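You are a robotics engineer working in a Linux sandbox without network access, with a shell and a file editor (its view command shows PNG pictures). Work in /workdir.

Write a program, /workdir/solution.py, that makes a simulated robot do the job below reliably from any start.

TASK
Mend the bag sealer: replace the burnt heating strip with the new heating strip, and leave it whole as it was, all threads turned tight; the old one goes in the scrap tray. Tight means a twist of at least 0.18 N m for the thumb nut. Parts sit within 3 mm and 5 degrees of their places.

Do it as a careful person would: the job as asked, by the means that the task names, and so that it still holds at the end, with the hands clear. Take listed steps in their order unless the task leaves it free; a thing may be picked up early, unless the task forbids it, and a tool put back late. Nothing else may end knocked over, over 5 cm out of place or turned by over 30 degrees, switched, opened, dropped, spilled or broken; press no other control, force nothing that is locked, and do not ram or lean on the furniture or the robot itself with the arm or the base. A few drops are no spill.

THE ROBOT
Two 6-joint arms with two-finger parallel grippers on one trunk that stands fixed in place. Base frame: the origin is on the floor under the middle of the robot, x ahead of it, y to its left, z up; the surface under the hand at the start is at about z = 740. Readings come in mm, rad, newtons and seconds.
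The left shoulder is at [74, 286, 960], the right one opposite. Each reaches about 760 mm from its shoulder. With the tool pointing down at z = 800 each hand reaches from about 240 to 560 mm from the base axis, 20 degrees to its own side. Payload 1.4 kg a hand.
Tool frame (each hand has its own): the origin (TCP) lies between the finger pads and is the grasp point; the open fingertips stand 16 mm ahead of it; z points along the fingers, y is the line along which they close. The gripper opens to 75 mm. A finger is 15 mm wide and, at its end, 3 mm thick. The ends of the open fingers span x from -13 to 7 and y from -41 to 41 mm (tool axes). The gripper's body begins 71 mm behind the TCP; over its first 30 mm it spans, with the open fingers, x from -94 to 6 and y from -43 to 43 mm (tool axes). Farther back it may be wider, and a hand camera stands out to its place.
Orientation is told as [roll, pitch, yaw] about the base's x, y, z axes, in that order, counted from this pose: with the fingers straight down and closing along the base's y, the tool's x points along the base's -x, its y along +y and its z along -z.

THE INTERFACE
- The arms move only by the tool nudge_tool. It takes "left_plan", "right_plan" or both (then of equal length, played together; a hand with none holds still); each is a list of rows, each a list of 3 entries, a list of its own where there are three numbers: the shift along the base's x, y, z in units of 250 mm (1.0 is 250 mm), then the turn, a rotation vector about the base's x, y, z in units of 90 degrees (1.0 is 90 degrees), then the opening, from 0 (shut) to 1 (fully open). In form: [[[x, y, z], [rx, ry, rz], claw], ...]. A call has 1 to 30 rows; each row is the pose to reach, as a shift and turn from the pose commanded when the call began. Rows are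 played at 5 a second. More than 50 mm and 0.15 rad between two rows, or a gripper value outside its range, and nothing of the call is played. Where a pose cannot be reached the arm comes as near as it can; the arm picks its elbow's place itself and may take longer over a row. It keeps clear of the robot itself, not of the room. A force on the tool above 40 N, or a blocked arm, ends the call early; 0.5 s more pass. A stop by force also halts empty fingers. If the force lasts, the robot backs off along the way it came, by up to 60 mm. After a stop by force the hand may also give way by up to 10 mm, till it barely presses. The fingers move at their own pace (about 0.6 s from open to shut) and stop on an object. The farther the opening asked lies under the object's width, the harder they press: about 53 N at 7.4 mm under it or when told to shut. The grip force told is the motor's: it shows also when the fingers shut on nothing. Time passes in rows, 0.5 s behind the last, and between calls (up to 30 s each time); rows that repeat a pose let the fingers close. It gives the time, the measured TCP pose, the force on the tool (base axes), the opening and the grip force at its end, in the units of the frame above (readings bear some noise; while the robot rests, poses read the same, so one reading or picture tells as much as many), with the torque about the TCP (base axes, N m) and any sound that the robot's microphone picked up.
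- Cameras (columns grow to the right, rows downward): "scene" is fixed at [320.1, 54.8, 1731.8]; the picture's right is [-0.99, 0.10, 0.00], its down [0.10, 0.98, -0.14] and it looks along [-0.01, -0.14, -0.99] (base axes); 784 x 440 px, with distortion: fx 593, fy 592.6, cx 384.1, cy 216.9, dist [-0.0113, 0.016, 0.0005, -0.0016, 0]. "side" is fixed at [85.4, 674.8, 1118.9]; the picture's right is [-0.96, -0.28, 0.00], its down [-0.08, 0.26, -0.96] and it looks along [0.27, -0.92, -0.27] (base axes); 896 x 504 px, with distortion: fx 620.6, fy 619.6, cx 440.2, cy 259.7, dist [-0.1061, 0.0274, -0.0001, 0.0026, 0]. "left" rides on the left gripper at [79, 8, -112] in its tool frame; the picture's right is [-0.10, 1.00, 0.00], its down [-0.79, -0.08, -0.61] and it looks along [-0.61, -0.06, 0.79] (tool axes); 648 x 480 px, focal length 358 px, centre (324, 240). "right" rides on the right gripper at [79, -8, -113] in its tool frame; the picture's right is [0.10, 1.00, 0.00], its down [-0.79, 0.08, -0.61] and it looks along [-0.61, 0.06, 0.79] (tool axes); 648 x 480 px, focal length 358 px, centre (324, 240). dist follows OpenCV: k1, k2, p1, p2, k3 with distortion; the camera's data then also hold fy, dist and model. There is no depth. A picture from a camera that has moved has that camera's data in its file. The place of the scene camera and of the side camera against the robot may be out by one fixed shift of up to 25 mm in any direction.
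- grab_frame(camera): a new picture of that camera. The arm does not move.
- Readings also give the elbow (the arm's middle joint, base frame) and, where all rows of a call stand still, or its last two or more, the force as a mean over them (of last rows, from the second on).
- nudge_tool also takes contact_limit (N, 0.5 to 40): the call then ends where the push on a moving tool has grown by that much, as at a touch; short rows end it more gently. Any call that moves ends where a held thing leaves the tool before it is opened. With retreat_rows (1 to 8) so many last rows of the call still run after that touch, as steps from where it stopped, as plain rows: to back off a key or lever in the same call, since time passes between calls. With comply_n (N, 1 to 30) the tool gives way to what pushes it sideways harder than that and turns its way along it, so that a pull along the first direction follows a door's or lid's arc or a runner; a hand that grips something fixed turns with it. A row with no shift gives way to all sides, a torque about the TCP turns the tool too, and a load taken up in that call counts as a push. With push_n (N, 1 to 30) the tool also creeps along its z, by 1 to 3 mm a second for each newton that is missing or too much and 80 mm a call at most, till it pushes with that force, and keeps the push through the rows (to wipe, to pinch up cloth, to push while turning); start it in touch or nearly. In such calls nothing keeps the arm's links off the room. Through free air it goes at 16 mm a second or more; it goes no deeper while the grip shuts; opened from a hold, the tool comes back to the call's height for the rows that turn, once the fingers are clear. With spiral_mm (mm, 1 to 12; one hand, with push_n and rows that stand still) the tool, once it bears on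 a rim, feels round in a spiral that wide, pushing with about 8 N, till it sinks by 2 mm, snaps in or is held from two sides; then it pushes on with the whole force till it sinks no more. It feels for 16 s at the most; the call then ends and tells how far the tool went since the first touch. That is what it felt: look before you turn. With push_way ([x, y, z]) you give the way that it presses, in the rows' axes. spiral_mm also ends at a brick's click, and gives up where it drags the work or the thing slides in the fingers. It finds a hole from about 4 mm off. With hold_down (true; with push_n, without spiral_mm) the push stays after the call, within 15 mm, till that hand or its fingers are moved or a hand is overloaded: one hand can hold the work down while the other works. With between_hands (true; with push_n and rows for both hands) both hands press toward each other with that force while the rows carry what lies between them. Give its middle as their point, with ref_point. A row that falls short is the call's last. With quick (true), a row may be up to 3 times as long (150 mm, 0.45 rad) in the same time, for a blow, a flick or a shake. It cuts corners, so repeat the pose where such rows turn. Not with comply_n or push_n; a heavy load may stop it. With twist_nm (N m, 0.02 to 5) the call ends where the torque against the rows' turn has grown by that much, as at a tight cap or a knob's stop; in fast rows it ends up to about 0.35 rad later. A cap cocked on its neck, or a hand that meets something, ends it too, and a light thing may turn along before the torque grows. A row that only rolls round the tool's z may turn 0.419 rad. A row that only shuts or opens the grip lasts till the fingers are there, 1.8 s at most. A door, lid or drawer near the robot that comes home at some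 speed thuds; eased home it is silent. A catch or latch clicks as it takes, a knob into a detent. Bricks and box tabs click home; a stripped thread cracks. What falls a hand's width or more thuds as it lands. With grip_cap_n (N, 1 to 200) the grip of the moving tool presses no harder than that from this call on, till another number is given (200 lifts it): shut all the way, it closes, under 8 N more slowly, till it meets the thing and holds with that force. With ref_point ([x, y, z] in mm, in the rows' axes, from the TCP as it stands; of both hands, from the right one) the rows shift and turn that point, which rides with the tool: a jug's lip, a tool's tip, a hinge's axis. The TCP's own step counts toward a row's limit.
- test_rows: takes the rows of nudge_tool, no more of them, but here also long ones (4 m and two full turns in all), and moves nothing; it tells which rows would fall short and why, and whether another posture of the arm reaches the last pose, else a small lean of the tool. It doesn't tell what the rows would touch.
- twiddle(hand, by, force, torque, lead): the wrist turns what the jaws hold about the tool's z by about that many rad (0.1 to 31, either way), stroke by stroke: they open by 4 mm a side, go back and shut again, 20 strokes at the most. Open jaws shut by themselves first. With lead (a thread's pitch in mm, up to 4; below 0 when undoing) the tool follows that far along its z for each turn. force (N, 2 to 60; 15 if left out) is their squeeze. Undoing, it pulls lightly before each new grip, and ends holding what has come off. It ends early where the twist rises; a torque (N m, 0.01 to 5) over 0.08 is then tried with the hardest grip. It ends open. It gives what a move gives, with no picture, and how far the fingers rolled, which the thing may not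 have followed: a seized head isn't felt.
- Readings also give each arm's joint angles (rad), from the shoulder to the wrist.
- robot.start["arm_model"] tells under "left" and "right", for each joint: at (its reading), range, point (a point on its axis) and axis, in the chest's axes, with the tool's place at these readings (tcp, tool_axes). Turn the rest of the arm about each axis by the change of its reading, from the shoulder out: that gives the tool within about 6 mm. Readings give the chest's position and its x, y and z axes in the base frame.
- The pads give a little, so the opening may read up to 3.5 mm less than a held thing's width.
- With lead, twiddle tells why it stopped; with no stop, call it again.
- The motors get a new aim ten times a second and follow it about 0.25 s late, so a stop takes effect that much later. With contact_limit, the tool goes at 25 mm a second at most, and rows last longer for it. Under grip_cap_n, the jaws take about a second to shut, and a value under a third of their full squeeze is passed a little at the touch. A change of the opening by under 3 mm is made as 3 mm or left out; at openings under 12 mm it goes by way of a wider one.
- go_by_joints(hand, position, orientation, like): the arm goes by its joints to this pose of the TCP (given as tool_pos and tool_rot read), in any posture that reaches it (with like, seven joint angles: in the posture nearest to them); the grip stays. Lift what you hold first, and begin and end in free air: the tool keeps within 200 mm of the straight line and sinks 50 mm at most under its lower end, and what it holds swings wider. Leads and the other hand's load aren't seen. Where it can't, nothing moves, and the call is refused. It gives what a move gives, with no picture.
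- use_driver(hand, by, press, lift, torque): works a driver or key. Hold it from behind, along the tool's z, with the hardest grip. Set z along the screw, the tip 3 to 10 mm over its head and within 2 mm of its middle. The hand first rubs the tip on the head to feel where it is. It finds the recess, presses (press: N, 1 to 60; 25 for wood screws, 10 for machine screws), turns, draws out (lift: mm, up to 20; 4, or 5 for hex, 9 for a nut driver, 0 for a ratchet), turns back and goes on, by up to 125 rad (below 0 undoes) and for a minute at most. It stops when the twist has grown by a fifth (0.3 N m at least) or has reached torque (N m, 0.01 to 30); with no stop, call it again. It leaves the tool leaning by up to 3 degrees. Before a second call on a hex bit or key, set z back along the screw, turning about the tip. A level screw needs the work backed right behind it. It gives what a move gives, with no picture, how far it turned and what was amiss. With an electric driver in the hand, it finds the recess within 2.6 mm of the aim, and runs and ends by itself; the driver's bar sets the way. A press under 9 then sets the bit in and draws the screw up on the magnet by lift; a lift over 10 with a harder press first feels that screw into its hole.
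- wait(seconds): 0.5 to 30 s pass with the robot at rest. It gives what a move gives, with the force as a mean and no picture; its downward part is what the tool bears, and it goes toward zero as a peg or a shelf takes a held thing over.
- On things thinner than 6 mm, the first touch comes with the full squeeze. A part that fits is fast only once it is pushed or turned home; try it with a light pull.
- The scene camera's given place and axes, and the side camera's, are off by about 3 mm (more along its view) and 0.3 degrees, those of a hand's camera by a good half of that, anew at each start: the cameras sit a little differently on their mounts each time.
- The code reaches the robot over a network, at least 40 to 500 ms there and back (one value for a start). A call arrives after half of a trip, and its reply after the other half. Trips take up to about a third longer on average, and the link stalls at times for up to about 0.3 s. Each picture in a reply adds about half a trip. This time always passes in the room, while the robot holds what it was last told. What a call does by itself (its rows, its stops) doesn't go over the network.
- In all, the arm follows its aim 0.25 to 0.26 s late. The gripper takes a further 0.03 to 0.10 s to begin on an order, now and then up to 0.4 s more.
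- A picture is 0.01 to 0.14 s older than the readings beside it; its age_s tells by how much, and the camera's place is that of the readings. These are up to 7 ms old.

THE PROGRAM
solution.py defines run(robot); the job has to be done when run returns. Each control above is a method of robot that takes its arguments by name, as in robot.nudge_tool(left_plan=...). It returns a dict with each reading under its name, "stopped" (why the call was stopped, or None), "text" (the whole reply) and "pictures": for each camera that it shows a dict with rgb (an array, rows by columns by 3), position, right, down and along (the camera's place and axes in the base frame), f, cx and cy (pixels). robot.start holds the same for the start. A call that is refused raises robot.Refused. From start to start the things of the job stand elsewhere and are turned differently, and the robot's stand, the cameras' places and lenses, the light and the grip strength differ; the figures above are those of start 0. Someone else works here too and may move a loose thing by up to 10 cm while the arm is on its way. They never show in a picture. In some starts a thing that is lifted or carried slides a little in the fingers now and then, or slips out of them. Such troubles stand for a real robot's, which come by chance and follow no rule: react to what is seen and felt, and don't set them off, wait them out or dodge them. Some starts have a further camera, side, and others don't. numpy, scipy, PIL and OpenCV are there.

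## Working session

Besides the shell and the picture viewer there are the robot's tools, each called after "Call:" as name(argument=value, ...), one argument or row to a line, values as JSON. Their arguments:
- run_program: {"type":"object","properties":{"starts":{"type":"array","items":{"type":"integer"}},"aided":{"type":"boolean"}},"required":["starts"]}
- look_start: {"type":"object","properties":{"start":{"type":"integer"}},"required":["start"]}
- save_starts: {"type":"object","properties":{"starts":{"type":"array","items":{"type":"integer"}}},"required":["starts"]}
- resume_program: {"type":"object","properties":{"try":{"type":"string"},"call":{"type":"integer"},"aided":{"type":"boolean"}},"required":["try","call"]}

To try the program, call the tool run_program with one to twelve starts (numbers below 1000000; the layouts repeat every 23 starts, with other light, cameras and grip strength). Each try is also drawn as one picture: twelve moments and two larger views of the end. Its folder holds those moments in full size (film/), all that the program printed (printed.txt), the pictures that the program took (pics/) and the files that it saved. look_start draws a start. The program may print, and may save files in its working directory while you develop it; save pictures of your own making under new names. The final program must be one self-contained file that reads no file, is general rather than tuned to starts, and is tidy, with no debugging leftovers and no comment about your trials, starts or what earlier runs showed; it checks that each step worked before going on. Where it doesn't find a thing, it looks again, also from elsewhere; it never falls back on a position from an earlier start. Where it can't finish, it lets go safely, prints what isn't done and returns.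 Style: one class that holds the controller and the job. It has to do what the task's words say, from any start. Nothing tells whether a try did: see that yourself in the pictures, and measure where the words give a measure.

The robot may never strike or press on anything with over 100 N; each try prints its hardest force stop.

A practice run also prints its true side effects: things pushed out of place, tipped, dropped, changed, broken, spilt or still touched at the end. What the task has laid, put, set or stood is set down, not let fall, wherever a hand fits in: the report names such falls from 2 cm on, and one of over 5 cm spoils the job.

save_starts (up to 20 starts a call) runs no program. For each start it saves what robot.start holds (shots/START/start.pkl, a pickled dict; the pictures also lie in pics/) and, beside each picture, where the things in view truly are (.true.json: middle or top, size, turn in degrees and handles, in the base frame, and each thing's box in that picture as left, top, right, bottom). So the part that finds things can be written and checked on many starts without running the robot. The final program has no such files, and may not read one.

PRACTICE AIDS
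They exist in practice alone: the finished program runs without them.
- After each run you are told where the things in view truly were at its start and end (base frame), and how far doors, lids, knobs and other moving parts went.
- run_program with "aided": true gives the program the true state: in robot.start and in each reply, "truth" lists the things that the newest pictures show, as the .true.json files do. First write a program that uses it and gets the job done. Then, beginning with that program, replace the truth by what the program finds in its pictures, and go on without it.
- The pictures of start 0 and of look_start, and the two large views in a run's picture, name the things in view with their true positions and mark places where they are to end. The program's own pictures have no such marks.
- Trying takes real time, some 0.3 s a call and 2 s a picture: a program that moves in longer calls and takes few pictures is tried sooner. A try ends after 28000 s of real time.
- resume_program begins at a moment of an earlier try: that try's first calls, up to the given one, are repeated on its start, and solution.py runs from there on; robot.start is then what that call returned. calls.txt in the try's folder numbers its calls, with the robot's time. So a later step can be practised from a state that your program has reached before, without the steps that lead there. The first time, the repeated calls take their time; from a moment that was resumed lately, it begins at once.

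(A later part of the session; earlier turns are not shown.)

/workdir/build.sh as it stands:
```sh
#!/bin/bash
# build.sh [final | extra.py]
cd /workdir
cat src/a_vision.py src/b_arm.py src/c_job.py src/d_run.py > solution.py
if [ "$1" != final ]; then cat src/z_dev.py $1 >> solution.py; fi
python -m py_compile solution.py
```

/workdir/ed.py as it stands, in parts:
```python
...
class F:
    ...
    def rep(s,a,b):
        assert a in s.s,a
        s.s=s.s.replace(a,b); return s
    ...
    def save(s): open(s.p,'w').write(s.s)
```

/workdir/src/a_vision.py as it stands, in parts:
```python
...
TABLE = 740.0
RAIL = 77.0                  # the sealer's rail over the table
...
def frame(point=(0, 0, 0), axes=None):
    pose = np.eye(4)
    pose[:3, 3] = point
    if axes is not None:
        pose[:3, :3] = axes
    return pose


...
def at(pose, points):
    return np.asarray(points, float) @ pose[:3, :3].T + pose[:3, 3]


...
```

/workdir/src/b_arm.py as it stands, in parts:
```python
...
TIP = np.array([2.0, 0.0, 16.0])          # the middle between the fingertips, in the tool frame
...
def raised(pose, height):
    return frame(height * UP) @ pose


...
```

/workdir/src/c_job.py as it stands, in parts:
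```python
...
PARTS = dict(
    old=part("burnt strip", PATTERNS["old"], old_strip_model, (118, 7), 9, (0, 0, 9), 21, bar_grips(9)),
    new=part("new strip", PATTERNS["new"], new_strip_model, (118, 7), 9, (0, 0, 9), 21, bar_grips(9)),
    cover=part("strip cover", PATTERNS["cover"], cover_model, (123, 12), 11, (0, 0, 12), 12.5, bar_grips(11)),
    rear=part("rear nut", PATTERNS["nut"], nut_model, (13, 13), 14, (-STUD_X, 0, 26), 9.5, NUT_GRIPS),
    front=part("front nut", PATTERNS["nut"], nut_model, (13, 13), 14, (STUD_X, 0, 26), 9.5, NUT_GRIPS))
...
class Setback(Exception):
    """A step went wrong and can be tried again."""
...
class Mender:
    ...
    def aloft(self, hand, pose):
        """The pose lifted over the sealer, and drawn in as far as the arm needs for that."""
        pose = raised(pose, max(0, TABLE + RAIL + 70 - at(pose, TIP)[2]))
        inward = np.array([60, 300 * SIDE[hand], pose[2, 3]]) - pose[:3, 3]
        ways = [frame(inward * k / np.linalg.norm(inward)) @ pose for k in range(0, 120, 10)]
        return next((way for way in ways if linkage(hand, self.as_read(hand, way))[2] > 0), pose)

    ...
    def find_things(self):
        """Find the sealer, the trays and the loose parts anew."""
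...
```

```bash
cd /workdir && sed -n 640,1000p src/c_job.py
```

```text
            yaw = np.arctan2(pose[1, 3] - 300 * SIDE[hand], pose[0, 3] - 60)
            ways = [flat(pose[:3, 3], yaw + k * DEG) for k in (0, 20, -20, 40, -40, 60, -60, 80, -80, 100, -100)]
        for way in ways:
            room = self.room_at_part(hand, name, way, grip, self.parts[name].opening)
            if room > margin:
                best, margin = way, room
                if room > (12 if self.parts[name].round else 4 if name == "cover" else 8):
                    break
        return best

    def holds(self, name, poses, grips, margin=1.5):
        """Each (hand, grip, pose) by which a part can be held at one of the poses; after setbacks, in another order."""
        first = self.tries // 2 % len(grips)
        for grip in grips[first:] + grips[:first]:
            for hand in ("right", "left") if self.tries < 4 else ("left", "right"):
                ways = (self.way_to_hold(hand, name, pose, grip, margin) for pose in poses)
                way = next((way for way in ways if way is not None), None)
                if way is not None:
                    yield SimpleNamespace(hand=hand, grip=grip, pose=way)

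    def bare_table(self):
        """A grid of places on the table, and how far the table or the spares tray is seen to be bare around each."""
        tops = [top_view(view, TABLE, (390, -65), (240, 540), 5) for view in self.overviews]
        places = tops[0][0]
        bare = np.any([(maps["table"] + maps["green"] > 0.5) & seen for _, maps, seen in tops], axis=0)
        bare = (bare & (places[..., 0] < 565)).astype(np.uint8)
        bare = cv2.morphologyEx(bare, cv2.MORPH_CLOSE, np.ones((3, 3), np.uint8))
        return places, cv2.distanceTransform(bare, cv2.DIST_L2, 3) * 5

    def barred_to(self, name):
        """Where a part isn't put down: by the other things, under the stand, beyond the hinge, in the scrap tray."""
        taken = {other: pose for other, pose in self.reserved.items() if other in self.fitted} | self.lying
        return self.blocks([name])[1:] + BODY + [
            (np.eye(4), (0, -600, 0), (160, 600, 839)),
            (self.sealer(), (-900, -300, -RAIL), (-150, 50, 0)), (self.lying["scrap"], (-160, -55, -4), (160, 55, 12)),
            *[(pose, self.parts[other].hull[0] - 10, self.parts[other].hull[-1] + 10)
              for other, pose in taken.items() if other in PARTS and other != name]]

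    def free_spots(self, name, near):
        """Places on the table or in the spares tray where a part can lie with room around it, the nearest first."""
        thing = self.parts[name]
        places, clear = self.bare_table()
        yaws = [0] if thing.round else yaw_of(self.sealer()) + np.arange(-90, 90, 15) * DEG
        points = places[::3, ::3][clear[::3, ::3] > 20] + thing.depth * UP
        poses = np.repeat([flat((0, 0, 0), yaw) for yaw in yaws], len(points), axis=0)
        poses[:, :3, 3] = np.tile(points, (len(yaws), 1))
        balls = np.tile(thing.balls, (len(poses), 1, 1))
        balls[..., :3] = thing.balls[:, :3] @ poses[:, :3, :3].transpose(0, 2, 1) + poses[:, None, :3, 3]
        cells = (balls[..., 1::-1] - places[0, 0, 1::-1]) / 5
        free = np.minimum(gap(balls, self.barred_to(name)), sample(clear, cells).min(1) - thing.half[1])
        cost = (np.linalg.norm(poses[:, :2, 3] - near[:2, 3], axis=1) + 4 * np.maximum(0, poses[:, 0, 3] - 480)
                - 5 * np.minimum(free, 35) - 60 * abs(poses[:, :3, 0] @ near[:3, 0]))
        if thing.round:    # a nut is hard to get at beside the sealer, under its lever, close by and far out
            cost -= 3 * np.minimum(gap(balls, [(self.sealer(), (-900, -400, -RAIL), (145, 60, 0))]), 90)
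            cost += 3 * np.maximum(0, abs(poses[:, 0, 3] - 360) - 60)
        return (raised(poses[i], self.floor_at(poses[i, :3, 3]) - TABLE) for i in np.argsort(cost) if free[i] > 12)

    def can_get_to(self, name, take):
        """Whether there is a free way from home to above a part that is held like that."""
        above = raised(take.pose @ take.grip, HOVER)
        return self.route(take.hand, self.home(take.hand), above, self.parts[name].opening, None)

    def can_carry(self, name, take, pose):
        """Whether there is a free way from above where a part is taken to above that pose."""
        start, goal = (raised(end @ take.grip, self.hover(name, end)) for end in (take.pose, pose))
        return self.route(take.hand, start, goal, 24, SimpleNamespace(name=name, pose=inv(take.grip), shifts=[0]))

    def takes(self, name, grips):
        """Each (hand, grip, pose) by which a part can be reached and held where it is; if need be, without room."""
        holds = partial(self.holds, name, [self.place_of(name)], grips)
        return (take for take in holds(1.5 if any(holds()) else -3) if self.can_get_to(name, take))

    def way_to_park(self, name, takes, then=None):
        """A free spot and the one of the ways to take the part that can put it there.

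        then: ways to hold it, one of which must be able to take it from that spot.
        """
        def within_reach(spot, hold):
            return all(self.way_to_hold(hold.hand, name, frame(shift) @ spot, hold.grip) is not None
                       for shift in box((-6, 6), (-6, 6), (0,)))

        def spots_for(take, margin):
            for spot in self.free_spots(name, take.pose):
                way = self.way_to_hold(take.hand, name, spot, take.grip, margin)
                if (way is not None and self.room(take.hand, raised(way @ take.grip, 60), 32, self.blocks()) > 20
                        and any(within_reach(spot, hold) for hold in then or [take])):
                    yield SimpleNamespace(hand=take.hand, grip=take.grip, pose=way)

        for margin, some in zip((9, 1.5), tee(takes)):
            for take in some:
                for put in islice(spots_for(take, margin), 8):
                    if self.can_carry(name, take, put.pose) and self.can_get_to(name, put):
                        return take, put.pose
        raise Setback(f"no place to put the {self.parts[name].title} down")

    def ways_to_goal(self, name):
        """The ways to hold a part where it is to end: the burnt strip in the scrap tray, the others on the sealer."""
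        if name in NUTS:
            return [self.plan_turning(name)]
        if name == "old":
            spots = [self.lying["scrap"] @ flat((x, y, self.parts[name].depth), yaw * DEG) for x, y, yaw in SCRAP_SPOTS]
            return list(self.holds(name, spots, self.parts[name].grips[:5]))
        seats, grips = [self.sealer() @ self.parts[name].seat], self.parts[name].grips
        return list(self.holds(name, seats, grips[:3])) or list(self.holds(name, seats, grips[:5], 0))

    def way_to_take(self, name, ends):
        """The first of the given ways to hold a part that can bring it there, and how it is taken then; or None."""
        for end in ends:
            pose = self.way_to_hold(end.hand, name, self.place_of(name), end.grip)
            take = SimpleNamespace(hand=end.hand, grip=end.grip, pose=pose)
            if pose is not None and self.can_get_to(name, take) and self.can_carry(name, take, end.pose):
                return end, take
        return None

    def way_to_move(self, name, then):
        """As way_to_park, by any grip. If need be the cover leaves the sealer for any spot, and is moved on later."""
        try:
            return self.way_to_park(name, self.takes(name, self.parts[name].grips), then)
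        except Setback:
            if then and name == "cover" and name in self.fitted:
                return self.way_to_move(name, None)
            raise

    def way_to_hook(self, name):
        """For a part close along the robot's stand: a hand, its pose behind the part, and how far it can drag it."""
        thing, pose, blocks = self.parts[name], self.place_of(name), self.blocks([name])[1:]
        if pose[0, 3] + abs(pose[0, 0] * at(thing.grips[0], TIP)[0]) - thing.half[1] > 178:
            return None
        balls = np.column_stack([at(pose, thing.balls[:, :3]), thing.balls[:, 3]])
        free = next((far for far in range(70) if gap(balls + (far, 0, 0, 0), blocks) < 2), 70) - 16
        hands = sorted(SIDE, key=lambda hand: -SIDE[hand] * pose[1, 3], reverse=self.tries > 2)    # the nearer first
        for hand, tilt, lean, side in product(hands, (24, 28, 33, 38, 44, 50), (0, 20), (1, -1)):
            tool = hand_pose(pose[:3, 3] - (thing.half[1] + 7, 0, 3), side * np.pi / 2, lean, side * tilt)
            room = partial(self.room, hand, opening=0, blocks=blocks)
            fars = list(takewhile(lambda far: room(frame((far, 0, 0)) @ tool) > 2, range(free + 1)))
            if len(fars) > 4 and min(room(frame((x, 0, z)) @ tool) for x, z in ((0, 9), (HOVER, HOVER))) > 2:
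                return SimpleNamespace(hand=hand, tool=tool, far=fars[-1])
        return None

    def reserve_spots(self):
        """Keep spots for the cover and, if it has to change hands, the burnt strip: few places suit them."""
        self.reserved = {}
        for name in ("old", "cover"):
            if name in self.fitted and (name == "cover" or not self.way_to_take(name, self.ways_to_goal(name))):
                with suppress(Setback):
                    self.reserved[name] = self.way_to_move(name, self.ways_to_goal(name))[1]

    def turning_range(self, hand, grip, seat, ahead):
        """The lowest and the highest yaw to which a hand can turn a nut at that seat, or None if it can't get there."""
        blocks = self.blocks(PARTS)

        def fits(yaw, heights):
            tool = flat(seat[:3, 3], yaw) @ grip
            return all(self.room(hand, raised(tool, height), 37, blocks) > 6 for height in heights)

        def limit(side):
            yaws = ahead + side * 5 * DEG * np.arange(17)
            return next((yaw for yaw, beyond in zip(yaws, yaws[1:]) if not fits(beyond, (2, 10 + 5 * side))), yaws[-1])

        return (limit(-1), limit(1)) if fits(ahead, (0, HOVER + THREAD)) else None

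    def plan_turning(self, name):
        """The hand, the grip and the range of yaws with which a nut is best turned on its stud."""
        seat, best = self.sealer() @ self.parts[name].seat, None
        for hand in SIDE:
            x, y = seat[:2, 3] - (60, 300 * SIDE[hand])
            ahead = np.arctan2(y, x)
            for rank, grip in enumerate(TURNING_GRIPS):
                low, high = self.turning_range(hand, grip, seat, ahead) or (ahead, ahead)
                score = min(high - low, 2.4) - 0.1 * rank - 0.05 * np.hypot(x, y) / 100
                if high - low > 0.6 and (not best or score > best.score):
                    spare = max(0, high - low - 2.4) / 2
                    best = SimpleNamespace(hand=hand, grip=grip, low=low + spare, high=high - spare, score=score,
                                           pose=flat(seat[:3, 3], ahead))
        if not best:
            raise Setback(f"no hand can turn the {self.parts[name].title}")
        return best

    # ------------------------------------------------------------ taking and putting

    def opening_for(self, name, hand, pose, grip):
        """The widest opening that has room around a part. On the sealer it is one that can't take hold of the rail."""
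        thing, on_rail = self.parts[name], pose[2, 3] > TABLE + RAIL and name not in NUTS
        widest = thing.opening if is_tilted(pose @ grip) else 32 if on_rail else 75
        rooms = {wide: self.room_at_part(hand, name, pose, grip, wide)
                 for wide in thing.opening + np.array([12, 6, 0]) if wide <= widest}
        return next(wide for wide, room in rooms.items() if room > min(9, rooms[thing.opening]) - 0.5)

    def approach(self, name, take):
        """Bring the open fingers around a part, looking first. Returns the part's pose as the hand has it."""
        thing, hand, pose = self.parts[name], take.hand, take.pose
        for _ in range(3):
            opening = self.opening_for(name, hand, pose, take.grip)
            self.travel(hand, raised(pose @ take.grip, HOVER), opening)
            view = self.look(hand)
            if name in self.fitted:
                seen = raised(self.see_sealer(view) @ thing.seat, self.fitted[name])
            else:
                self.last[name] = self.lying.pop(name)
                seen = self.see_part(view, name, pose)
            turned = 0 if thing.round else wrap(2 * (yaw_of(seen) - yaw_of(pose))) / 2
            slope = 0 if thing.round or abs(seen[2, 0]) < 2.5 * DEG else np.arcsin(seen[2, 0])
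            before, pose = pose, sloped(seen[:3, 3], yaw_of(pose) + turned, slope)
            if name not in self.fitted:
                self.lying[name] = pose
            if np.linalg.norm(at(pose @ take.grip, TIP) - at(before @ take.grip, TIP)) < 7 and abs(turned) < 4 * DEG:
                break
        else:
            raise Setback(f"the looks at the {thing.title} don't agree")
        if not thing.round:
            tip = at(pose @ take.grip, TIP)
            pose = raised(pose, at(inv(pose), tip)[2] - at(inv(seen), tip)[2])
        self.settle(hand, raised(pose @ take.grip, thing.depth + 5), 1.8, opening)
        if self.lower(hand, pose @ take.grip) > 3:
            raise Setback(f"the fingers don't get around the {thing.title}")
        return pose

    def drag_out(self, name):
        """Hook the shut fingertips behind a part that lies too close to the robot's stand, and drag it out."""
        for _ in range(3 if self.tries % 3 < 2 else 0):
            hook = self.way_to_hook(name)
            if not hook:
                break
            hand, goal = hook.hand, frame((hook.far, 0, 0)) @ hook.tool
            self.set_fingers(hand, 0)
            self.travel(hand, frame((HOVER, 0, HOVER)) @ hook.tool)
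            self.settle(hand, frame((3, 0, 9)) @ hook.tool, 1.8)
            self.go(hand, raised(hook.tool, -4), step=3.0, touching=True)
            for beyond in range(2 - hook.far // 2, 24, 3):
                self.go(hand, frame((beyond, 0, -4)) @ goal, step=3.0, touching=True)
                if self.off(hand, goal)[0] < 2:
                    break
            self.go(hand, raised(self.tool(hand), 12), step=4.0, touching=True)
            self.rise(hand, HOVER, 10.0)
            self.find_things()

    def shut_on(self, thing, hand):
        """Shut the fingers, and tell whether they have stopped at a part's width."""
        self.set_fingers(hand, 0)
        return -5 < self.state[f"{hand}_grip_width"] - 2 * thing.half[1] < 2.5

    def grasp(self, name, hand, pose):
        """Shut the fingers on a part that lies between them at that pose.

        A tilted hand stands on its lower finger, and has to sink as they shut.
        """
        if is_tilted(self.aim(hand)):
            for _ in range(4):
                self.play(hand, [raised(self.aim(hand), -1)] * 2, self.opening[hand] - 3, True)
        if not self.shut_on(self.parts[name], hand):
            if name == "old" and name in self.fitted:    # it may have left the rail inside the cover
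                del self.fitted[name]
                self.buried, self.last[name] = True, self.lying["cover"]
            elif self.parts[name] is not PARTS[name] and self.state[f"{hand}_grip_width"] < 3:
                self.searched.append(at(pose, self.parts[name].hull))
            raise Setback(f"the fingers missed the {self.parts[name].title}")
        self.hold(name, hand, pose)

    def hold(self, name, hand, pose):
        """Note that the shut fingers hold a part that was at that pose, and have drawn it to their middle."""
        held = inv(self.tool(hand)) @ pose
        if not self.parts[name].round:
            held = frame((0, 0, 0), turn([0, 0, wrap(np.pi - yaw_of(held))])) @ held
        held[1, 3] -= at(held, at(inv(held), TIP) * (0 if self.parts[name].round else (1, 0, 1)))[1]
        self.held = SimpleNamespace(name=name, hand=hand, pose=held, grasped=held, shifts=[0])
        if name == self.stray and self.is_fit(name):
            self.stray, self.searched = None, []

    def lift(self):
        """Lift the held part clear of where it lay."""
        hand, name = self.held.hand, self.held.name
        self.lying[name] = self.place_of(name)
        self.fitted.pop(name, None)
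        self.rise(hand, self.hover(name, self.lying[name]), 4.0)
        del self.lying[name]

    def put(self, pose):
        """Set the held part down at a pose."""
        hand, name = self.held.hand, self.held.name
        self.travel(hand, raised(pose @ inv(self.held.pose), HOVER))
        if self.parts[name] is PARTS[name]:
            self.see_held(self.look(hand))
        goal = pose @ inv(self.held.pose)
        self.go(hand, raised(goal, 14), step=12.0)
        if self.lower(hand, raised(goal, -1)) > (7 if self.parts[name].round else 13) + 2 * self.tries:
            raise Setback(f"something is under the {self.parts[name].title}")
        self.lying[name] = pose
        self.let_go(hand, self.parts[name].opening)

    def let_go(self, hand, opening):
        """Ease the hand, open it and raise it."""
        self.held = None
        self.play(hand, [self.tool(hand)] * 2, None, True)
        self.set_fingers(hand, opening)
        self.rise(hand, HOVER, 10.0)

    def fetch(self, name, ends):
        """Take a part in one of the given ways to hold it at its goal; if need be, by way of a free spot.

        Returns that way.
        """
        way = self.way_to_take(name, ends)
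        if ends and not way:
            self.park(name, ends)
            way = self.way_to_take(name, ends)
        if not way:
            raise Setback(f"no hand can bring the {self.parts[name].title} to its place")
        end, take = way
        self.grasp(name, take.hand, self.approach(name, take))
        self.lift()
        return end

    def park(self, name, then):
        """Move a part to a free spot from which one of those ways to hold it can take it."""
        self.drag_out(name)
        take, spot = self.way_to_move(name, then)
        self.grasp(name, take.hand, self.approach(name, take))
        self.lift()
        self.put(spot)

    # ------------------------------------------------------------ a fallen part

    def is_fit(self, name):
        """Whether a part can go to its place the way it lies; the burnt strip may lie either way up."""
        return self.parts[name] is PARTS[name] or name == "old"

    def uncover(self):
        """Move the cover aside, and look for the burnt strip as for a fallen part."""
        self.park("cover", self.ways_to_goal("cover"))
        self.buried, self.stray = False, "old"
        self.find_things()

    def examine(self, name):
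        """Look at the fallen part from close by, to tell just where and in which attitude it lies.

        Returns the way in which a nut's top faces, which its brass insert tells.
        """
        stands = self.holds(name, [raised(self.lying[name], 20)], self.parts[name].grips)
        stand = next((stand for stand in stands if self.can_get_to(name, stand)), None)
        if stand:
            self.travel(stand.hand, raised(stand.pose @ stand.grip, HOVER), self.parts[name].opening + 12)
            view, fits = self.look(stand.hand), []
            for thing in ATTITUDES[name]:
                self.parts[name] = thing
                found = self.match_part(view, name, self.rest(name, stand.pose), 30)
                fits.append((found.share + 0.3 * (thing is PARTS[name] and found.share > 0.7), thing, found))
            _, self.parts[name], found = max(fits, key=lambda entry: entry[0])
            if found.share > 0.6:
                self.lying[name] = self.rest(name, found.pose)
                brass = colours(view.rgb)["brass"] * shade(view, [at(found.pose, self.parts[name].hull * 0.8)], 0)
                return (view.pose - found.pose)[:3, 3] * (1 if brass.sum() > 15 else -1)
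        self.searched.append(at(self.lying[name], self.parts[name].hull))
        raise Setback(f"the {self.parts[name].title} isn't where it seemed to be")

    def way_to_roll(self, name, facing):
        """A way to take a toppled nut and, at a free spot, a leaning pose from which it falls onto its next face."""
        thing, blocks, spots = self.parts[name], self.blocks([name])[1:], list(self.free_spots(name, self.lying[name]))
        for take in self.takes(name, thing.grips):
            lean = np.arcsin(take.grip[0, 2])
            angle = -75 * DEG * np.sign(lean) if thing.round else 55 * DEG * np.sign(facing @ take.pose[:3, 0])
            if not -36 < (lean + angle) / DEG < 46:
```

```bash
cd /workdir && cat src/d_run.py; cat x_ready.py; cat res.sh; cat t43.py; cat fakeall.sh
```

```text
    # ------------------------------------------------------------ the whole job

    def is_ready(self):
        """Whether a hand that can fit the new strip can take it where it lies."""
        return self.way_to_take("new", self.ways_to_goal("new")) is not None

    def lay_ready(self):
        self.park("new", self.ways_to_goal("new"))
        if not self.is_ready():
            raise Setback("no hand can bring the new strip to its place")

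    def scrap(self):
        """Lay the burnt strip in the scrap tray, which is found again if it has moved meanwhile."""
        ends = [self.fetch("old", self.ways_to_goal("old"))]
        hand, grip = ends[0].hand, ends[0].grip
        for _ in range(3):
            self.travel(hand, raised(ends[0].pose @ inv(self.held.pose), HOVER))
            if not self.tray_moved("scrap"):
                return self.put(ends[0].pose)
            self.follow_sealer(self.look_over())
            self.find_tray("scrap")
            ends = [end for end in self.ways_to_goal("old") if end.hand == hand and end.grip is grip]
            if not ends:
                break
        raise Setback("the scrap tray has moved")

    def is_scrapped(self):
        if "old" not in self.lying:
            return False
        corners = at(inv(self.lying["scrap"]) @ self.lying["old"], PARTS["old"].hull)
        return np.all(abs(corners[:, :2]) < (162, 57))

    def steps_left(self):
        """What is still to do, in order, as (description, action)."""
        steps = [] if self.surveyed else [("find the things", self.survey)]
        if self.stray:
            steps.append((f"pick up the {PARTS[self.stray].title}", self.recover))
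        if self.buried:
            steps.append(("look for the burnt strip under the cover", self.uncover))
        if "old" in self.fitted:
            if "new" in self.lying and not self.is_ready():
                steps.append(("lay the new strip ready", self.lay_ready))
            steps += [(f"take the {name} nut off", partial(self.unscrew, name)) for name in NUTS if name in self.fitted]
            if "cover" in self.fitted:
                steps.append(("take the cover off", lambda: self.park("cover", self.ways_to_goal("cover"))))
        if not self.is_scrapped():
            steps.append(("lay the burnt strip in the scrap tray", self.scrap))
        steps += [(f"fit the {PARTS[name].title}", partial(self.install, name))
                  for name in ("new", "cover") if name not in self.fitted or "old" in self.fitted]
        return steps + [(f"screw the {name} nut on", partial(self.screw_on, name))
                        for name in NUTS if name not in self.tight]

    def clear_hands(self):
        """Raise the hands out of the work; one that holds no loose part opens first."""
        for hand in SIDE:
            if at(self.tool(hand), TIP)[2] > TABLE + RAIL + 60:
                continue
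            if self.held_by(hand):
                self.rise(hand, HOVER, 4.0)
            else:
                self.set_fingers(hand, max(self.opening[hand], self.state[f"{hand}_grip_width"] + 10))
                self.rise(hand, HOVER, 10.0)

    def set_aside(self):
        """Put the held part down on a free spot."""
        held = self.held
        take = SimpleNamespace(hand=held.hand, grip=inv(held.pose), pose=self.tool(held.hand) @ held.pose)
        self.put(self.way_to_park(held.name, [take])[1])

    def regroup(self):
        """After a setback, free the hands and find the things anew."""
        self.clear_hands()
        self.glance()
        if self.held:
            self.follow_sealer(self.look_over())
            self.set_aside()
        if self.surveyed:
            self.find_things()
            if self.tries > 1:
                self.overviews += self.other_views(True)

    def run(self):
        """Work through the steps; after a setback regroup, and go on from the state that is found."""
        trouble = None
        for _ in range(50):
            try:
                if trouble:
                    self.regroup()
                if self.steps_left():
                    self.steps_left()[0][1]()
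                trouble, self.tries = None, 0
                if not self.steps_left():
                    self.find_things()
                    if not self.steps_left():
                        print("The sealer is mended.")
                        return
            except TROUBLES as setback:
                trouble, self.tries = setback, self.tries + 1
                print(f"Setback: {setback}.")
                if self.tries > 7:
                    break
        self.give_up()

    def give_up(self):
        for action in (self.clear_hands, lambda: self.held and self.set_aside(), self.go_home):
            with suppress(*TROUBLES):
                action()
        print("Not done: " + "; ".join(description for description, _ in self.steps_left()) + ".")


def run(robot):
    Mender(robot).run()
_steps = Mender.steps_left
Mender.steps_left = lambda self: [s for s in _steps(self) if s[0].startswith(('find the', 'lay the new', 'pick up'))]
#!/bin/bash
# res.sh "'015_start4/ck149', ..." 'python body using m'   -> builds solution.py for resume_program
cd /workdir
{ echo "_RESUME = [$1]"; echo "def _TODO(m):"; echo "$2" | sed 's/^/    /'; } > /tmp/extra.py
./build.sh /tmp/extra.py
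from t41 import *
m=load('runs/073_start216/ck41.pkl'); name='new'; p0=m.lying[name].copy()
m.tries=0
for Y in (-146,-240,-60):
 for X in range(152,192,4):
  pose=p0.copy(); pose[0,3]=X; pose[1,3]=Y; m.lying[name]=pose; t=time.process_time()
  w=m.way_to_hook(name)
  print(X,w and (w.hand[0],'%.0f'%np.degrees(np.arcsin(w.tool[2,1])),w.far),end='; ')
 print()
for i in "0 1 2 3 4 5 6 7 8 9 10" "11 12 13 14 15 16 17 18 19 20 21 22"; do python fake.py $i > /tmp/f_${i%% *}.txt 2>&1 & done; wait; cat /tmp/f_0.txt /tmp/f_11.txt | grep -v "is mended" | uniq -c | cut -c5-250
```

```bash
cd /workdir && cat > /tmp/e1.py <<'EOF'
import sys; sys.path.insert(0,'/workdir')
from ed import F
F('c_job.py').rep('''        """The pose lifted over the sealer, and drawn in as far as the arm needs for that."""
        pose = raised(pose, max(0, TABLE + RAIL + 70 - at(pose, TIP)[2]))
''','''        """The pose lifted over the sealer, clear of the robot's stand, and drawn in as far as the arm needs."""
        height = max(0, TABLE + RAIL + 70 - at(pose, TIP)[2])
        pose = frame((0.2 * height * (pose[0, 3] < 205), 0, height)) @ pose
''').rep('''                self.searched.append(at(pose, self.parts[name].hull))
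            raise Setback(f"the fingers missed''','''                self.searched.append(at(pose, self.parts[name].hull))
            elif name in self.lying:    # they may have turned it over
                self.stray = name
            raise Setback(f"the fingers missed''').save()
F('d_run.py').rep('''        if self.surveyed:
            self.find_things()
''','''        if self.surveyed:
            lost = PARTS.keys() - self.fitted.keys() - self.lying.keys() - {"old"}
            if lost and self.tries > 1:    # it may have toppled
                self.stray = self.stray or min(lost)
            self.find_things()
''').save()
EOF
python /tmp/e1.py && ./build.sh x_ready.py && python t43.py; cat src/z_dev.py | sed -n 1,156p
```

```text
152 None; 156 ('r', '50', 29); 160 ('r', '-44', 35); 164 ('r', '44', 31); 168 ('r', '38', 27); 172 ('r', '33', 23); 176 ('r', '28', 19); 180 ('r', '24', 15); 184 None; 188 None; 
152 None; 156 None; 160 ('r', '50', 22); 164 ('r', '44', 29); 168 ('r', '38', 25); 172 ('r', '33', 21); 176 ('r', '28', 17); 180 ('r', '28', 13); 184 None; 188 None; 
152 None; 156 ('r', '50', 32); 160 ('r', '44', 38); 164 ('r', '44', 34); 168 ('r', '38', 30); 172 ('r', '33', 26); 176 ('r', '28', 22); 180 ('r', '24', 18); 184 None; 188 None; 


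# ================= DEV ONLY =================
import pickle as _pk, time as _tm, functools as _ft, os as _os, traceback as _tb
_log = open('log.txt', 'w'); _n = [0]; _M = [None]
np.set_printoptions(suppress=True, linewidth=200)
def L(*a):
    m = _M[0]
    print('%6.1f #%d' % (m.state['time'] if m else 0, _n[0]), *[np.round(x, 2) if isinstance(x, (np.ndarray, float, np.floating)) else x for x in a], file=_log, flush=True)
def pp(T): return '%s %s' % (T[:3, 3].round(1), (Rotation.from_matrix(T[:3, :3]).as_euler('xyz') / DEG).round(1))
def tw(T): return (twist(T) / (1, 1, 1, DEG, DEG, DEG)).round(2)
class _Rb:
    def __init__(s, r): s._r = r; s.start = r.start; s.Refused = r.Refused; s.truth = s.truth0 = None
    def __getattr__(s, k):
        f = getattr(s._r, k)
        def g(**kw):
            _n[0] += 1; o = f(**kw)
            if o.get('truth'): s.truth = o['truth']
            if o.get('truth') and kw.get('camera') == 'scene': s.truth0 = o['truth']
            if 'time' in o and k != 'grab_frame':
                h = 'left' if 'left_plan' in kw or kw.get('hand') == 'left' else 'right'
                ex = [l[:200] for l in o['text'].split('\n') if not l.startswith(('left_', 'right_', 'chest', 'time', 'left joints', 'right joints'))]
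                rows = kw.get(h + '_plan', [[[0] * 3, [0] * 3, 0]])
                print('%6.1f #%d   %s %s n%d d%s r%s %s -> %s F%s M%s w%.1f %.0fN %s' % (o['time'], _n[0], k[:5], h[0], len(rows), (np.array(rows[-1][0]) * 250).round(1), (np.array(rows[-1][1]) * 90).round(1),
                      {a: b for a, b in kw.items() if 'plan' not in a} or '', o[h + '_tool_pos'], o[h + '_force'], o[h + '_moment'], o[h + '_grip_width'], o[h + '_finger_force'], ex or ''), file=_log, flush=True)
            return o
        return g
_locate = locate; _k = [0]
def locate(view, model, guess, spread, about=(0, 0, 0), span=0, swing=0):
    f = _locate(view, model, guess, spread, about, span, swing); _k[0] += 1
    e = lay_out(view, model, f.pose); o, sh = find_edges(view, e, 2); f.pixels = e.pixels; f.shown = e.free & ~covered(view.blind, e.pixels[None])[0]; f.good = (sh > 4) & (abs(o) < 0.9)
    f.change = twist(frame(np.negative(about)) @ inv(guess) @ f.pose @ frame(about))
    L('  locate', _k[0], model.__qualname__.split('.')[0], 'span', span, 'share', f.share, 'vis', f.visible, 'chg', f.change / (1, 1, 1, DEG, DEG, DEG), 'sd', np.sqrt(np.diag(f.doubt)) / (1, 1, 1, DEG, DEG, DEG))
    im = np.clip(view.rgb[..., ::-1] * 1.1, 0, 255).astype('u1'); im[view.blind > 0, 2] = np.maximum(im[view.blind > 0, 2], 70)
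    for p, g, s in zip(f.pixels, f.good, f.shown):
        if s: cv2.circle(im, (int(p[0] * 16), int(p[1] * 16)), 8, (0, 255, 0) if g else (0, 0, 255), -1, cv2.LINE_AA, 4)
    cv2.imwrite('fit%03d.jpg' % _k[0], im)
    return f
def _wrap(name):
    f = getattr(Mender, name)
    @_ft.wraps(f)
    def g(self, *a, **kw):
        if not name.startswith('see'): L('>', name, *[x for x in a if isinstance(x, str)])
        t = _tm.process_time()
        try: r = f(self, *a, **kw)
        except Setback as e:
            if not hasattr(e, 'seen'): L('!! SETBACK', name, e); e.seen = 1
            raise
        if name == 'see_sealer' and 0: L('   belief', self.belief[:12] / DEG, self.belief[12:] / (1, 1, DEG), 'resid', tw(inv(self.sealer()) @ r))
        if name == 'examine': L('   EXAMINED', a[0], self.parts[a[0]].half, self.parts[a[0]].depth, 'upright' * (self.parts[a[0]] is PARTS[a[0]]), pp(self.lying[a[0]]))
        if name == 'way_to_roll': L('   roll', r and (r.take.hand, pp(r.take.pose @ r.take.grip), pp(r.pose)), 'cpu', _tm.process_time() - t)
        if name == 'way_to_pass': L('   pass', r and (r.take.hand, pp(r.take.pose @ r.take.grip), pp(r.pose), [pp(x) for x in r.tools.values()]), 'cpu', _tm.process_time() - t)
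        if name == 'way_to_hook' and r: L('   DRAG', r.hand, pp(self.lying[a[0]]), pp(r.tool), r.far)
        if name == 'see_held': L('   held', pp(self.held.pose))
        if name == 'plan_turning': L('   plan', r.hand, 'lean', np.arccos(-r.grip[2, 2]) / DEG, r.low / DEG, r.high / DEG)
        if name == 'way_to_park': L('   spot', r[0].hand, pp(r[1]), 'cpu', _tm.process_time() - t)
        if name == 'find_things': L('   shift', tw(self.correction), 'mount', self.mount['left'], self.mount['right'], {k: pp(v) for k, v in self.lying.items()})
        if name == 'find_things' and self.stray: L('   STRAY', self.stray, self.parts[self.stray].half, pp(self.lying[self.stray]), 'truth', [(t.get('name'), t.get('centre'), t.get('yaw'), t.get('tilt')) for t in (self.robot.truth0 or []) if any(w in t.get('name', '') for w in ('strip', 'nut'))])
        if name in _CK:
            self._t = self.state['time']; self._att = {k: [a is v for a in ATTITUDES[k]].index(True) for k, v in self.parts.items()}; _pk.dump({k: v for k, v in vars(self).items() if k not in ('robot', 'state', 'parts')}, open('ck%d.pkl' % _n[0], 'wb')); L('CHECKPOINT', name, _n[0])
        return r
    setattr(Mender, name, g)
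_CK = ('survey', 'unscrew', 'put', 'install', 'screw_on', 'lift', 'start_nut', 'regroup', 'recover')
for _x in _CK + ('drag_out', 'way_to_hook', 'see_sealer', 'see_held', 'plan_turning', 'way_to_park', 'approach', 'park', 'fetch', 'regroup', 'tighten', 'onto_stud', 'check_seat', 'find_things', 'set_aside', 'examine', 'way_to_roll', 'way_to_pass', 'pass_over'):
    if hasattr(Mender, _x): _wrap(_x)
import sys as _sys
_held_off = Mender.held_off
def _held_off2(self, goal):
    r = _held_off(self, goal); fr = _sys._getframe(1)
    src = _SRC[fr.f_lineno - 1] if _SRC else ''
    tag = 'above' if 'aside @ goal' in src else 'peck' if 'catch - 1' in src else 'down' if 'off = ' in src else 'astray' if 'astray' in src else fr.f_code.co_name
    L('   ' + tag, fr.f_locals.get('attempt', ''), r[0], r[1] / DEG); return r
Mender.held_off = _held_off2
try: _SRC = open(_held_off.__code__.co_filename).read().split('\n')
except Exception: _SRC = None
_is_seated = Mender.is_seated
def _is_seated2(self, seat, pose):
    holes = box((-STUD_X, STUD_X), (0,), (0,)); L('   seated', *(at(inv(seat) @ pose, holes) - holes)); return _is_seated(self, seat, pose)
Mender.is_seated = _is_seated2
_DROP = dict(p=0.0, left=None, seen=None, n=0, most=3, rng=None, rows=(3, 36), only=None)
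_play = Mender.play
def _play2(self, hand, poses, openings=None, touching=False, **options):
    D = _DROP
    if D['p'] and self.held and self.held.hand == hand and not touching:
        if D['rng'] is None: D['rng'] = np.random.default_rng(int(abs(np.sum(self.robot.start['left_tool_pos']) * 10 + np.sum(self.robot.start['right_force']) * 1000)) + D.get('seed', 0))
        if D['seen'] is not self.held:
            D['seen'] = self.held
            ok = D['n'] < D['most'] and not D.get('just') and D['rng'].random() < D['p'] and (not D['only'] or self.held.name in D['only'])
            D['left'] = int(D['rng'].integers(*D['rows'])) if ok else None; D['just'] = False
        if D['left'] is not None:
            if D['left'] < len(poses) - 1:
                k = D['left']; D['left'] = None; D['n'] += 1; D['just'] = True
                w = self.state[hand + '_grip_width']; poses = poses[:k + 2]
                L('DROP', self.held.name, 'row', k, pp(poses[k] @ self.held.pose))
                _play(self, hand, poses, [0] * k + [w + 7] * (len(poses) - k), touching, **options)
                self.go(hand, raised(self.aim(hand), 0), touching=True)
                self.last[self.held.name] = self.tool(hand) @ self.held.pose; self.stray, self.held = self.held.name, None; self.lying.pop(self.stray, None)
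                raise Setback('DROPPED the ' + self.stray)
            D['left'] = max(0, D['left'] - len(poses))
    return _play(self, hand, poses, openings, touching, **options)
Mender.play = _play2
_RESUME = None; _TODO = None
def run(robot):
    r = _Rb(robot)
    if _RESUME:
        import glob
        def dist(f):
            d = _pk.load(open(f, 'rb'))
            return sum(np.linalg.norm(d['sent'][h][:3, 3] - robot.start[h + '_tool_pos']) for h in SIDE) + (abs(d['_t'] - robot.start['time']) * 10 if '_t' in d else 0)
        f = min([f for pat in _RESUME for f in glob.glob('/workdir/runs/' + pat + '.pkl')], key=dist); print('resume', f[14:], round(dist(f), 1))
        m = Mender.__new__(Mender); m.__dict__.update(_pk.load(open(f, 'rb'))); m.robot, m.state = r, robot.start; [m.__dict__.setdefault(k, v) for k, v in dict(last={}, buried=False, searched=[], correction=frame(m.__dict__.get('shift', (0, 0, 0))), anchor=m.sealer()).items()]; m.parts = {k: ATTITUDES[k][m.__dict__.get('_att', {}).get(k, 0)] for k in PARTS}; _n[0] = int(f.split('ck')[-1][:-4])
    else: m = Mender(r)
    _M[0] = m
    try: (_TODO or Mender.run)(m)
    except Exception as e:
        _tb.print_exc(file=_log); _log.flush(); print('EXC', repr(e)[:300])
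    print('cpu %.0f' % _tm.process_time())
def _after_slip(m, name=None, most=9):
    m.sent = {h: m.reading(h) for h in SIDE}
    name = name or m.stray or (m.held and m.held.name) or next(n for n in NUTS if n in m.fitted)
    if m.held: m.last[name] = m.tool(m.held.hand) @ m.held.pose
    m.held = None; m.stray = name; m.lying.pop(name, None); m.fitted.pop(name, None); m.tries = 1; trouble = True
    for _ in range(most):
        try:
            if trouble: m.regroup()
            if not m.stray: break
            m.recover(); trouble, m.tries = None, 0
            if not m.stray: break
        except Setback as e:
            trouble = e; m.tries += 1; print('Setback', e)
            if m.tries > 2: break
    print('stray' if m.stray else 'recovered', name)

def _topple(m, name, att):
    """turn an upright loose part over on purpose"""
    m.sent = {h: m.reading(h) for h in SIDE}
    orig = PARTS[name]; PARTS[name] = ATTITUDES[name][att]; m.parts[name] = orig; m.stray = name
    way = m.way_to_pass(name)
    m.grasp(name, way.take.hand, m.approach(name, way.take)); m.lift(); m.pass_over(way); m.set_aside()
    PARTS[name] = orig; m.last[name] = m.lying[name]; m.go_home()

def _topple_nut(m, name, att):
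    m.sent = {h: m.reading(h) for h in SIDE}; m.stray = name
    for k in range(att):
        if k: facing = -m.examine(name)
        else: facing = None; m.parts[name] = ATTITUDES[name][2]
        way = m.way_to_roll(name, facing)
        m.grasp(name, way.take.hand, m.approach(name, way.take)); m.lift(); m.put(way.pose); m.lying[name] = way.spot
    m.last[name] = m.lying[name]; m.go_home()
def _series(m, cases):
    for name, att in cases:
        L('=== CASE', name, att)
        try: (_topple_nut if name in NUTS else _topple)(m, name, att)
        except Setback as e: print('toppling failed', e)
        L('=== TOPPLED'); t = m.state['time']; _after_slip(m, name, 6); print(name, att, 'took', round(m.state['time'] - t))
        if m.stray: break
```

Call:
run_program(
  starts=[46193,46216,46239,46262,46285,46308,46331,46354],
)

```text
start 46193: the program ran to its end; ended at 229 s after 162 calls; force stops 0; side effects: none; picture: runs/082_start46193/film.png
truly, at the start (base frame, mm): bag sealer middle [434.0, -133.0, 803.0], turned -99.0 degrees; new heating strip middle [178.0, -143.0, 744.0], turned 90.0 degrees; strip cover middle [443.0, -106.0, 823.0], turned -99.0 degrees; thumb nut middle [460.0, 0.0, 836.0], turned -99.0 degrees; thumb nut middle [425.0, -213.0, 836.0], turned -99.0 degrees; scrap tray top [326.0, 144.0, 744.0], turned -178.0 degrees; sealer arm middle [394.0, -405.0, 958.0], turned to 140.0 degrees (shut 0.0, open 140.0); spares tray middle [271.0, -161.0, 748.0], turned -92.0 degrees; scrap tray middle [326.0, 144.0, 748.0], turned -178.0 degrees; bag sealer leaflet middle [676.0, -97.0, 873.0], turned -81.0 degrees
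truly, at the end (base frame, mm): bag sealer middle [434.0, -133.0, 803.0], turned -99.0 degrees; new heating strip middle [274.0, -154.0, 748.0], turned 96.0 degrees; strip cover middle [443.0, -106.0, 823.0], turned -99.0 degrees; thumb nut middle [460.0, 0.0, 836.0], turned -99.0 degrees; thumb nut middle [425.0, -213.0, 836.0], turned -99.0 degrees; scrap tray top [326.0, 144.0, 744.0], turned -178.0 degrees; sealer arm middle [394.0, -405.0, 958.0], turned to 140.0 degrees (shut 0.0, open 140.0); spares tray middle [271.0, -161.0, 748.0], turned -92.0 degrees; scrap tray middle [326.0, 144.0, 748.0], turned -178.0 degrees
truly, parts that move: sealer arm turns from 0 (shut) to 140 (open) degrees: 140 at the start, 140 to 140 on the way, 140 at the end
Setback: the fingers don't get around the new strip.
Setback: the fingers don't get around the new strip.
Setback: the fingers don't get around the new strip.
The sealer is mended.
cpu 34

start 46216: the program ran to its end; ended at 103 s after 60 calls; force stops 0; side effects: none; picture: runs/082_start46216/film.png
truly, at the start (base frame, mm): bag sealer middle [434.0, -133.0, 803.0], turned -99.0 degrees; new heating strip middle [178.0, -143.0, 744.0], turned 90.0 degrees; strip cover middle [443.0, -106.0, 823.0], turned -99.0 degrees; thumb nut middle [460.0, 0.0, 836.0], turned -99.0 degrees; thumb nut middle [425.0, -213.0, 836.0], turned -99.0 degrees; scrap tray top [326.0, 144.0, 744.0], turned -178.0 degrees; sealer arm middle [394.0, -405.0, 958.0], turned to 140.0 degrees (shut 0.0, open 140.0); scrap tray middle [326.0, 144.0, 748.0], turned -178.0 degrees; spares tray middle [271.0, -161.0, 748.0], turned -92.0 degrees; bag sealer leaflet middle [676.0, -97.0, 873.0], turned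 -81.0 degrees
truly, at the end (base frame, mm): bag sealer middle [434.0, -133.0, 803.0], turned -99.0 degrees; new heating strip middle [269.0, -158.0, 748.0], turned 96.0 degrees; strip cover middle [443.0, -106.0, 823.0], turned -99.0 degrees; thumb nut middle [460.0, 0.0, 836.0], turned -99.0 degrees; thumb nut middle [425.0, -213.0, 836.0], turned -99.0 degrees; scrap tray top [326.0, 144.0, 744.0], turned -178.0 degrees; sealer arm middle [394.0, -405.0, 958.0], turned to 140.0 degrees (shut 0.0, open 140.0); spares tray middle [271.0, -161.0, 748.0], turned -92.0 degrees; scrap tray middle [326.0, 144.0, 748.0], turned -178.0 degrees
truly, parts that move: sealer arm turns from 0 (shut) to 140 (open) degrees: 140 at the start, 140 to 140 on the way, 140 at the end
The sealer is mended.
cpu 18

start 46239: the program ran to its end; ended at 85 s after 57 calls; force stops 0; side effects: none; picture: runs/082_start46239/film.png
truly, at the start (base frame, mm): bag sealer middle [434.0, -133.0, 803.0], turned -99.0 degrees; new heating strip middle [178.0, -143.0, 744.0], turned 90.0 degrees; strip cover middle [443.0, -106.0, 823.0], turned -99.0 degrees; thumb nut middle [460.0, 0.0, 836.0], turned -99.0 degrees; thumb nut middle [425.0, -213.0, 836.0], turned -99.0 degrees; scrap tray top [326.0, 144.0, 744.0], turned -178.0 degrees; spares tray middle [271.0, -161.0, 748.0], turned -92.0 degrees; sealer arm middle [394.0, -405.0, 958.0], turned to 140.0 degrees (shut 0.0, open 140.0); scrap tray middle [326.0, 144.0, 748.0], turned -178.0 degrees; bag sealer leaflet middle [676.0, -97.0, 873.0], turned -81.0 degrees
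truly, at the end (base frame, mm): bag sealer middle [434.0, -133.0, 803.0], turned -99.0 degrees; new heating strip middle [272.0, -156.0, 748.0], turned 95.0 degrees; strip cover middle [443.0, -106.0, 823.0], turned -99.0 degrees; thumb nut middle [460.0, 0.0, 836.0], turned -99.0 degrees; thumb nut middle [425.0, -213.0, 836.0], turned -99.0 degrees; scrap tray top [326.0, 144.0, 744.0], turned -178.0 degrees; sealer arm middle [394.0, -405.0, 958.0], turned to 140.0 degrees (shut 0.0, open 140.0); spares tray middle [271.0, -161.0, 748.0], turned -92.0 degrees; scrap tray middle [326.0, 144.0, 748.0], turned -178.0 degrees
truly, parts that move: sealer arm turns from 0 (shut) to 140 (open) degrees: 140 at the start, 140 to 140 on the way, 140 at the end
The sealer is mended.
cpu 18

start 46262: the program ran to its end; ended at 90 s after 61 calls; force stops 0; side effects: none; picture: runs/082_start46262/film.png
truly, at the start (base frame, mm): bag sealer middle [434.0, -133.0, 803.0], turned -99.0 degrees; new heating strip middle [179.0, -143.0, 744.0], turned 90.0 degrees; strip cover middle [443.0, -106.0, 823.0], turned -99.0 degrees; thumb nut middle [460.0, 1.0, 836.0], turned -99.0 degrees; thumb nut middle [426.0, -213.0, 836.0], turned -99.0 degrees; scrap tray top [326.0, 144.0, 744.0], turned -178.0 degrees; sealer arm middle [394.0, -404.0, 958.0], turned to 140.0 degrees (shut 0.0, open 140.0); scrap tray middle [326.0, 144.0, 748.0], turned -178.0 degrees; spares tray middle [271.0, -161.0, 748.0], turned -92.0 degrees; bag sealer leaflet middle [676.0, -96.0, 873.0], turned -81.0 degrees
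truly, at the end (base frame, mm): bag sealer middle [434.0, -133.0, 803.0], turned -99.0 degrees; new heating strip middle [273.0, -157.0, 748.0], turned 81.0 degrees; strip cover middle [443.0, -106.0, 823.0], turned -99.0 degrees; thumb nut middle [460.0, 1.0, 836.0], turned -99.0 degrees; thumb nut middle [426.0, -213.0, 836.0], turned -99.0 degrees; scrap tray top [326.0, 144.0, 744.0], turned -178.0 degrees; sealer arm middle [394.0, -404.0, 958.0], turned to 140.0 degrees (shut 0.0, open 140.0); spares tray middle [271.0, -161.0, 748.0], turned -92.0 degrees; scrap tray middle [326.0, 144.0, 748.0], turned -178.0 degrees
truly, parts that move: sealer arm turns from 0 (shut) to 140 (open) degrees: 140 at the start, 140 to 140 on the way, 140 at the end
The sealer is mended.
cpu 19

start 46285: the program ran to its end; ended at 102 s after 60 calls; force stops 0; side effects: none; picture: runs/082_start46285/film.png
truly, at the start (base frame, mm): bag sealer middle [434.0, -133.0, 803.0], turned -99.0 degrees; new heating strip middle [178.0, -143.0, 744.0], turned 90.0 degrees; strip cover middle [443.0, -106.0, 823.0], turned -99.0 degrees; thumb nut middle [460.0, 0.0, 836.0], turned -99.0 degrees; thumb nut middle [425.0, -213.0, 836.0], turned -99.0 degrees; scrap tray top [326.0, 144.0, 744.0], turned -178.0 degrees; sealer arm middle [394.0, -405.0, 958.0], turned to 140.0 degrees (shut 0.0, open 140.0); spares tray middle [271.0, -161.0, 748.0], turned -92.0 degrees; scrap tray middle [326.0, 144.0, 748.0], turned -178.0 degrees; bag sealer leaflet middle [676.0, -97.0, 873.0], turned -81.0 degrees
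truly, at the end (base frame, mm): bag sealer middle [434.0, -133.0, 803.0], turned -99.0 degrees; new heating strip middle [272.0, -157.0, 748.0], turned 97.0 degrees; strip cover middle [443.0, -106.0, 823.0], turned -99.0 degrees; thumb nut middle [460.0, 0.0, 836.0], turned -99.0 degrees; thumb nut middle [425.0, -213.0, 836.0], turned -99.0 degrees; scrap tray top [326.0, 144.0, 744.0], turned -178.0 degrees; sealer arm middle [394.0, -405.0, 958.0], turned to 140.0 degrees (shut 0.0, open 140.0); spares tray middle [271.0, -161.0, 748.0], turned -92.0 degrees; scrap tray middle [326.0, 144.0, 748.0], turned -178.0 degrees
truly, parts that move: sealer arm turns from 0 (shut) to 140 (open) degrees: 140 at the start, 140 to 140 on the way, 140 at the end
The sealer is mended.
cpu 18

start 46308: the program ran to its end; ended at 104 s after 61 calls; force stops 0; side effects: none; picture: runs/082_start46308/film.png
truly, at the start (base frame, mm): bag sealer middle [434.0, -133.0, 803.0], turned -99.0 degrees; new heating strip middle [178.0, -143.0, 744.0], turned 90.0 degrees; strip cover middle [443.0, -106.0, 823.0], turned -99.0 degrees; thumb nut middle [460.0, 0.0, 836.0], turned -99.0 degrees; thumb nut middle [425.0, -213.0, 836.0], turned -99.0 degrees; scrap tray top [326.0, 144.0, 744.0], turned -178.0 degrees; sealer arm middle [394.0, -405.0, 958.0], turned to 140.0 degrees (shut 0.0, open 140.0); spares tray middle [271.0, -161.0, 748.0], turned -92.0 degrees; scrap tray middle [326.0, 144.0, 748.0], turned -178.0 degrees; bag sealer leaflet middle [676.0, -97.0, 873.0], turned -81.0 degrees
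truly, at the end (base frame, mm): bag sealer middle [434.0, -133.0, 803.0], turned -99.0 degrees; new heating strip middle [272.0, -155.0, 748.0], turned 80.0 degrees; strip cover middle [443.0, -106.0, 823.0], turned -99.0 degrees; thumb nut middle [460.0, 0.0, 836.0], turned -99.0 degrees; thumb nut middle [425.0, -213.0, 836.0], turned -99.0 degrees; scrap tray top [326.0, 144.0, 744.0], turned -178.0 degrees; sealer arm middle [394.0, -405.0, 958.0], turned to 140.0 degrees (shut 0.0, open 140.0); spares tray middle [271.0, -161.0, 748.0], turned -92.0 degrees; scrap tray middle [326.0, 144.0, 748.0], turned -178.0 degrees
truly, parts that move: sealer arm turns from 0 (shut) to 140 (open) degrees: 140 at the start, 140 to 140 on the way, 140 at the end
The sealer is mended.
cpu 18

start 46331: the program ran to its end; ended at 94 s after 57 calls; force stops 0; side effects: none; picture: runs/082_start46331/film.png
truly, at the start (base frame, mm): bag sealer middle [434.0, -133.0, 803.0], turned -99.0 degrees; new heating strip middle [179.0, -143.0, 744.0], turned 90.0 degrees; strip cover middle [443.0, -106.0, 823.0], turned -99.0 degrees; thumb nut middle [460.0, 1.0, 836.0], turned -99.0 degrees; thumb nut middle [426.0, -213.0, 836.0], turned -99.0 degrees; scrap tray top [326.0, 144.0, 744.0], turned -178.0 degrees; sealer arm middle [394.0, -404.0, 958.0], turned to 140.0 degrees (shut 0.0, open 140.0); spares tray middle [271.0, -161.0, 748.0], turned -92.0 degrees; scrap tray middle [326.0, 144.0, 748.0], turned -178.0 degrees; bag sealer leaflet middle [676.0, -96.0, 873.0], turned -81.0 degrees
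truly, at the end (base frame, mm): bag sealer middle [434.0, -133.0, 803.0], turned -99.0 degrees; new heating strip middle [270.0, -156.0, 748.0], turned 80.0 degrees; strip cover middle [443.0, -106.0, 823.0], turned -99.0 degrees; thumb nut middle [460.0, 1.0, 836.0], turned -99.0 degrees; thumb nut middle [426.0, -213.0, 836.0], turned -99.0 degrees; scrap tray top [326.0, 144.0, 744.0], turned -178.0 degrees; sealer arm middle [394.0, -404.0, 958.0], turned to 140.0 degrees (shut 0.0, open 140.0); spares tray middle [272.0, -161.0, 748.0], turned -92.0 degrees; scrap tray middle [326.0, 144.0, 748.0], turned -178.0 degrees
truly, parts that move: sealer arm turns from 0 (shut) to 140 (open) degrees: 140 at the start, 140 to 140 on the way, 140 at the end
The sealer is mended.
cpu 18

start 46354: the program ran to its end; ended at 157 s after 90 calls; force stops 0; side effects: none; picture: runs/082_start46354/film.png
truly, at the start (base frame, mm): bag sealer middle [434.0, -133.0, 803.0], turned -99.0 degrees; new heating strip middle [178.0, -143.0, 744.0], turned 90.0 degrees; strip cover middle [443.0, -106.0, 823.0], turned -99.0 degrees; thumb nut middle [460.0, 0.0, 836.0], turned -99.0 degrees; thumb nut middle [425.0, -213.0, 836.0], turned -99.0 degrees; scrap tray top [326.0, 144.0, 744.0], turned -178.0 degrees; sealer arm middle [394.0, -405.0, 958.0], turned to 140.0 degrees (shut 0.0, open 140.0); spares tray middle [271.0, -161.0, 748.0], turned -92.0 degrees; scrap tray middle [326.0, 144.0, 748.0], turned -178.0 degrees; bag sealer leaflet middle [676.0, -97.0, 873.0], turned -81.0 degrees
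truly, at the end (base frame, mm): bag sealer middle [434.0, -133.0, 803.0], turned -99.0 degrees; new heating strip middle [274.0, -157.0, 748.0], turned 96.0 degrees; strip cover middle [443.0, -106.0, 823.0], turned -99.0 degrees; thumb nut middle [460.0, 0.0, 836.0], turned -99.0 degrees; thumb nut middle [425.0, -213.0, 836.0], turned -99.0 degrees; scrap tray top [326.0, 144.0, 744.0], turned -178.0 degrees; sealer arm middle [394.0, -405.0, 958.0], turned to 140.0 degrees (shut 0.0, open 140.0); spares tray middle [271.0, -161.0, 748.0], turned -92.0 degrees; scrap tray middle [326.0, 144.0, 748.0], turned -178.0 degrees
truly, parts that move: sealer arm turns from 0 (shut) to 140 (open) degrees: 140 at the start, 140 to 140 on the way, 140 at the end
The sealer is mended.
cpu 24
```

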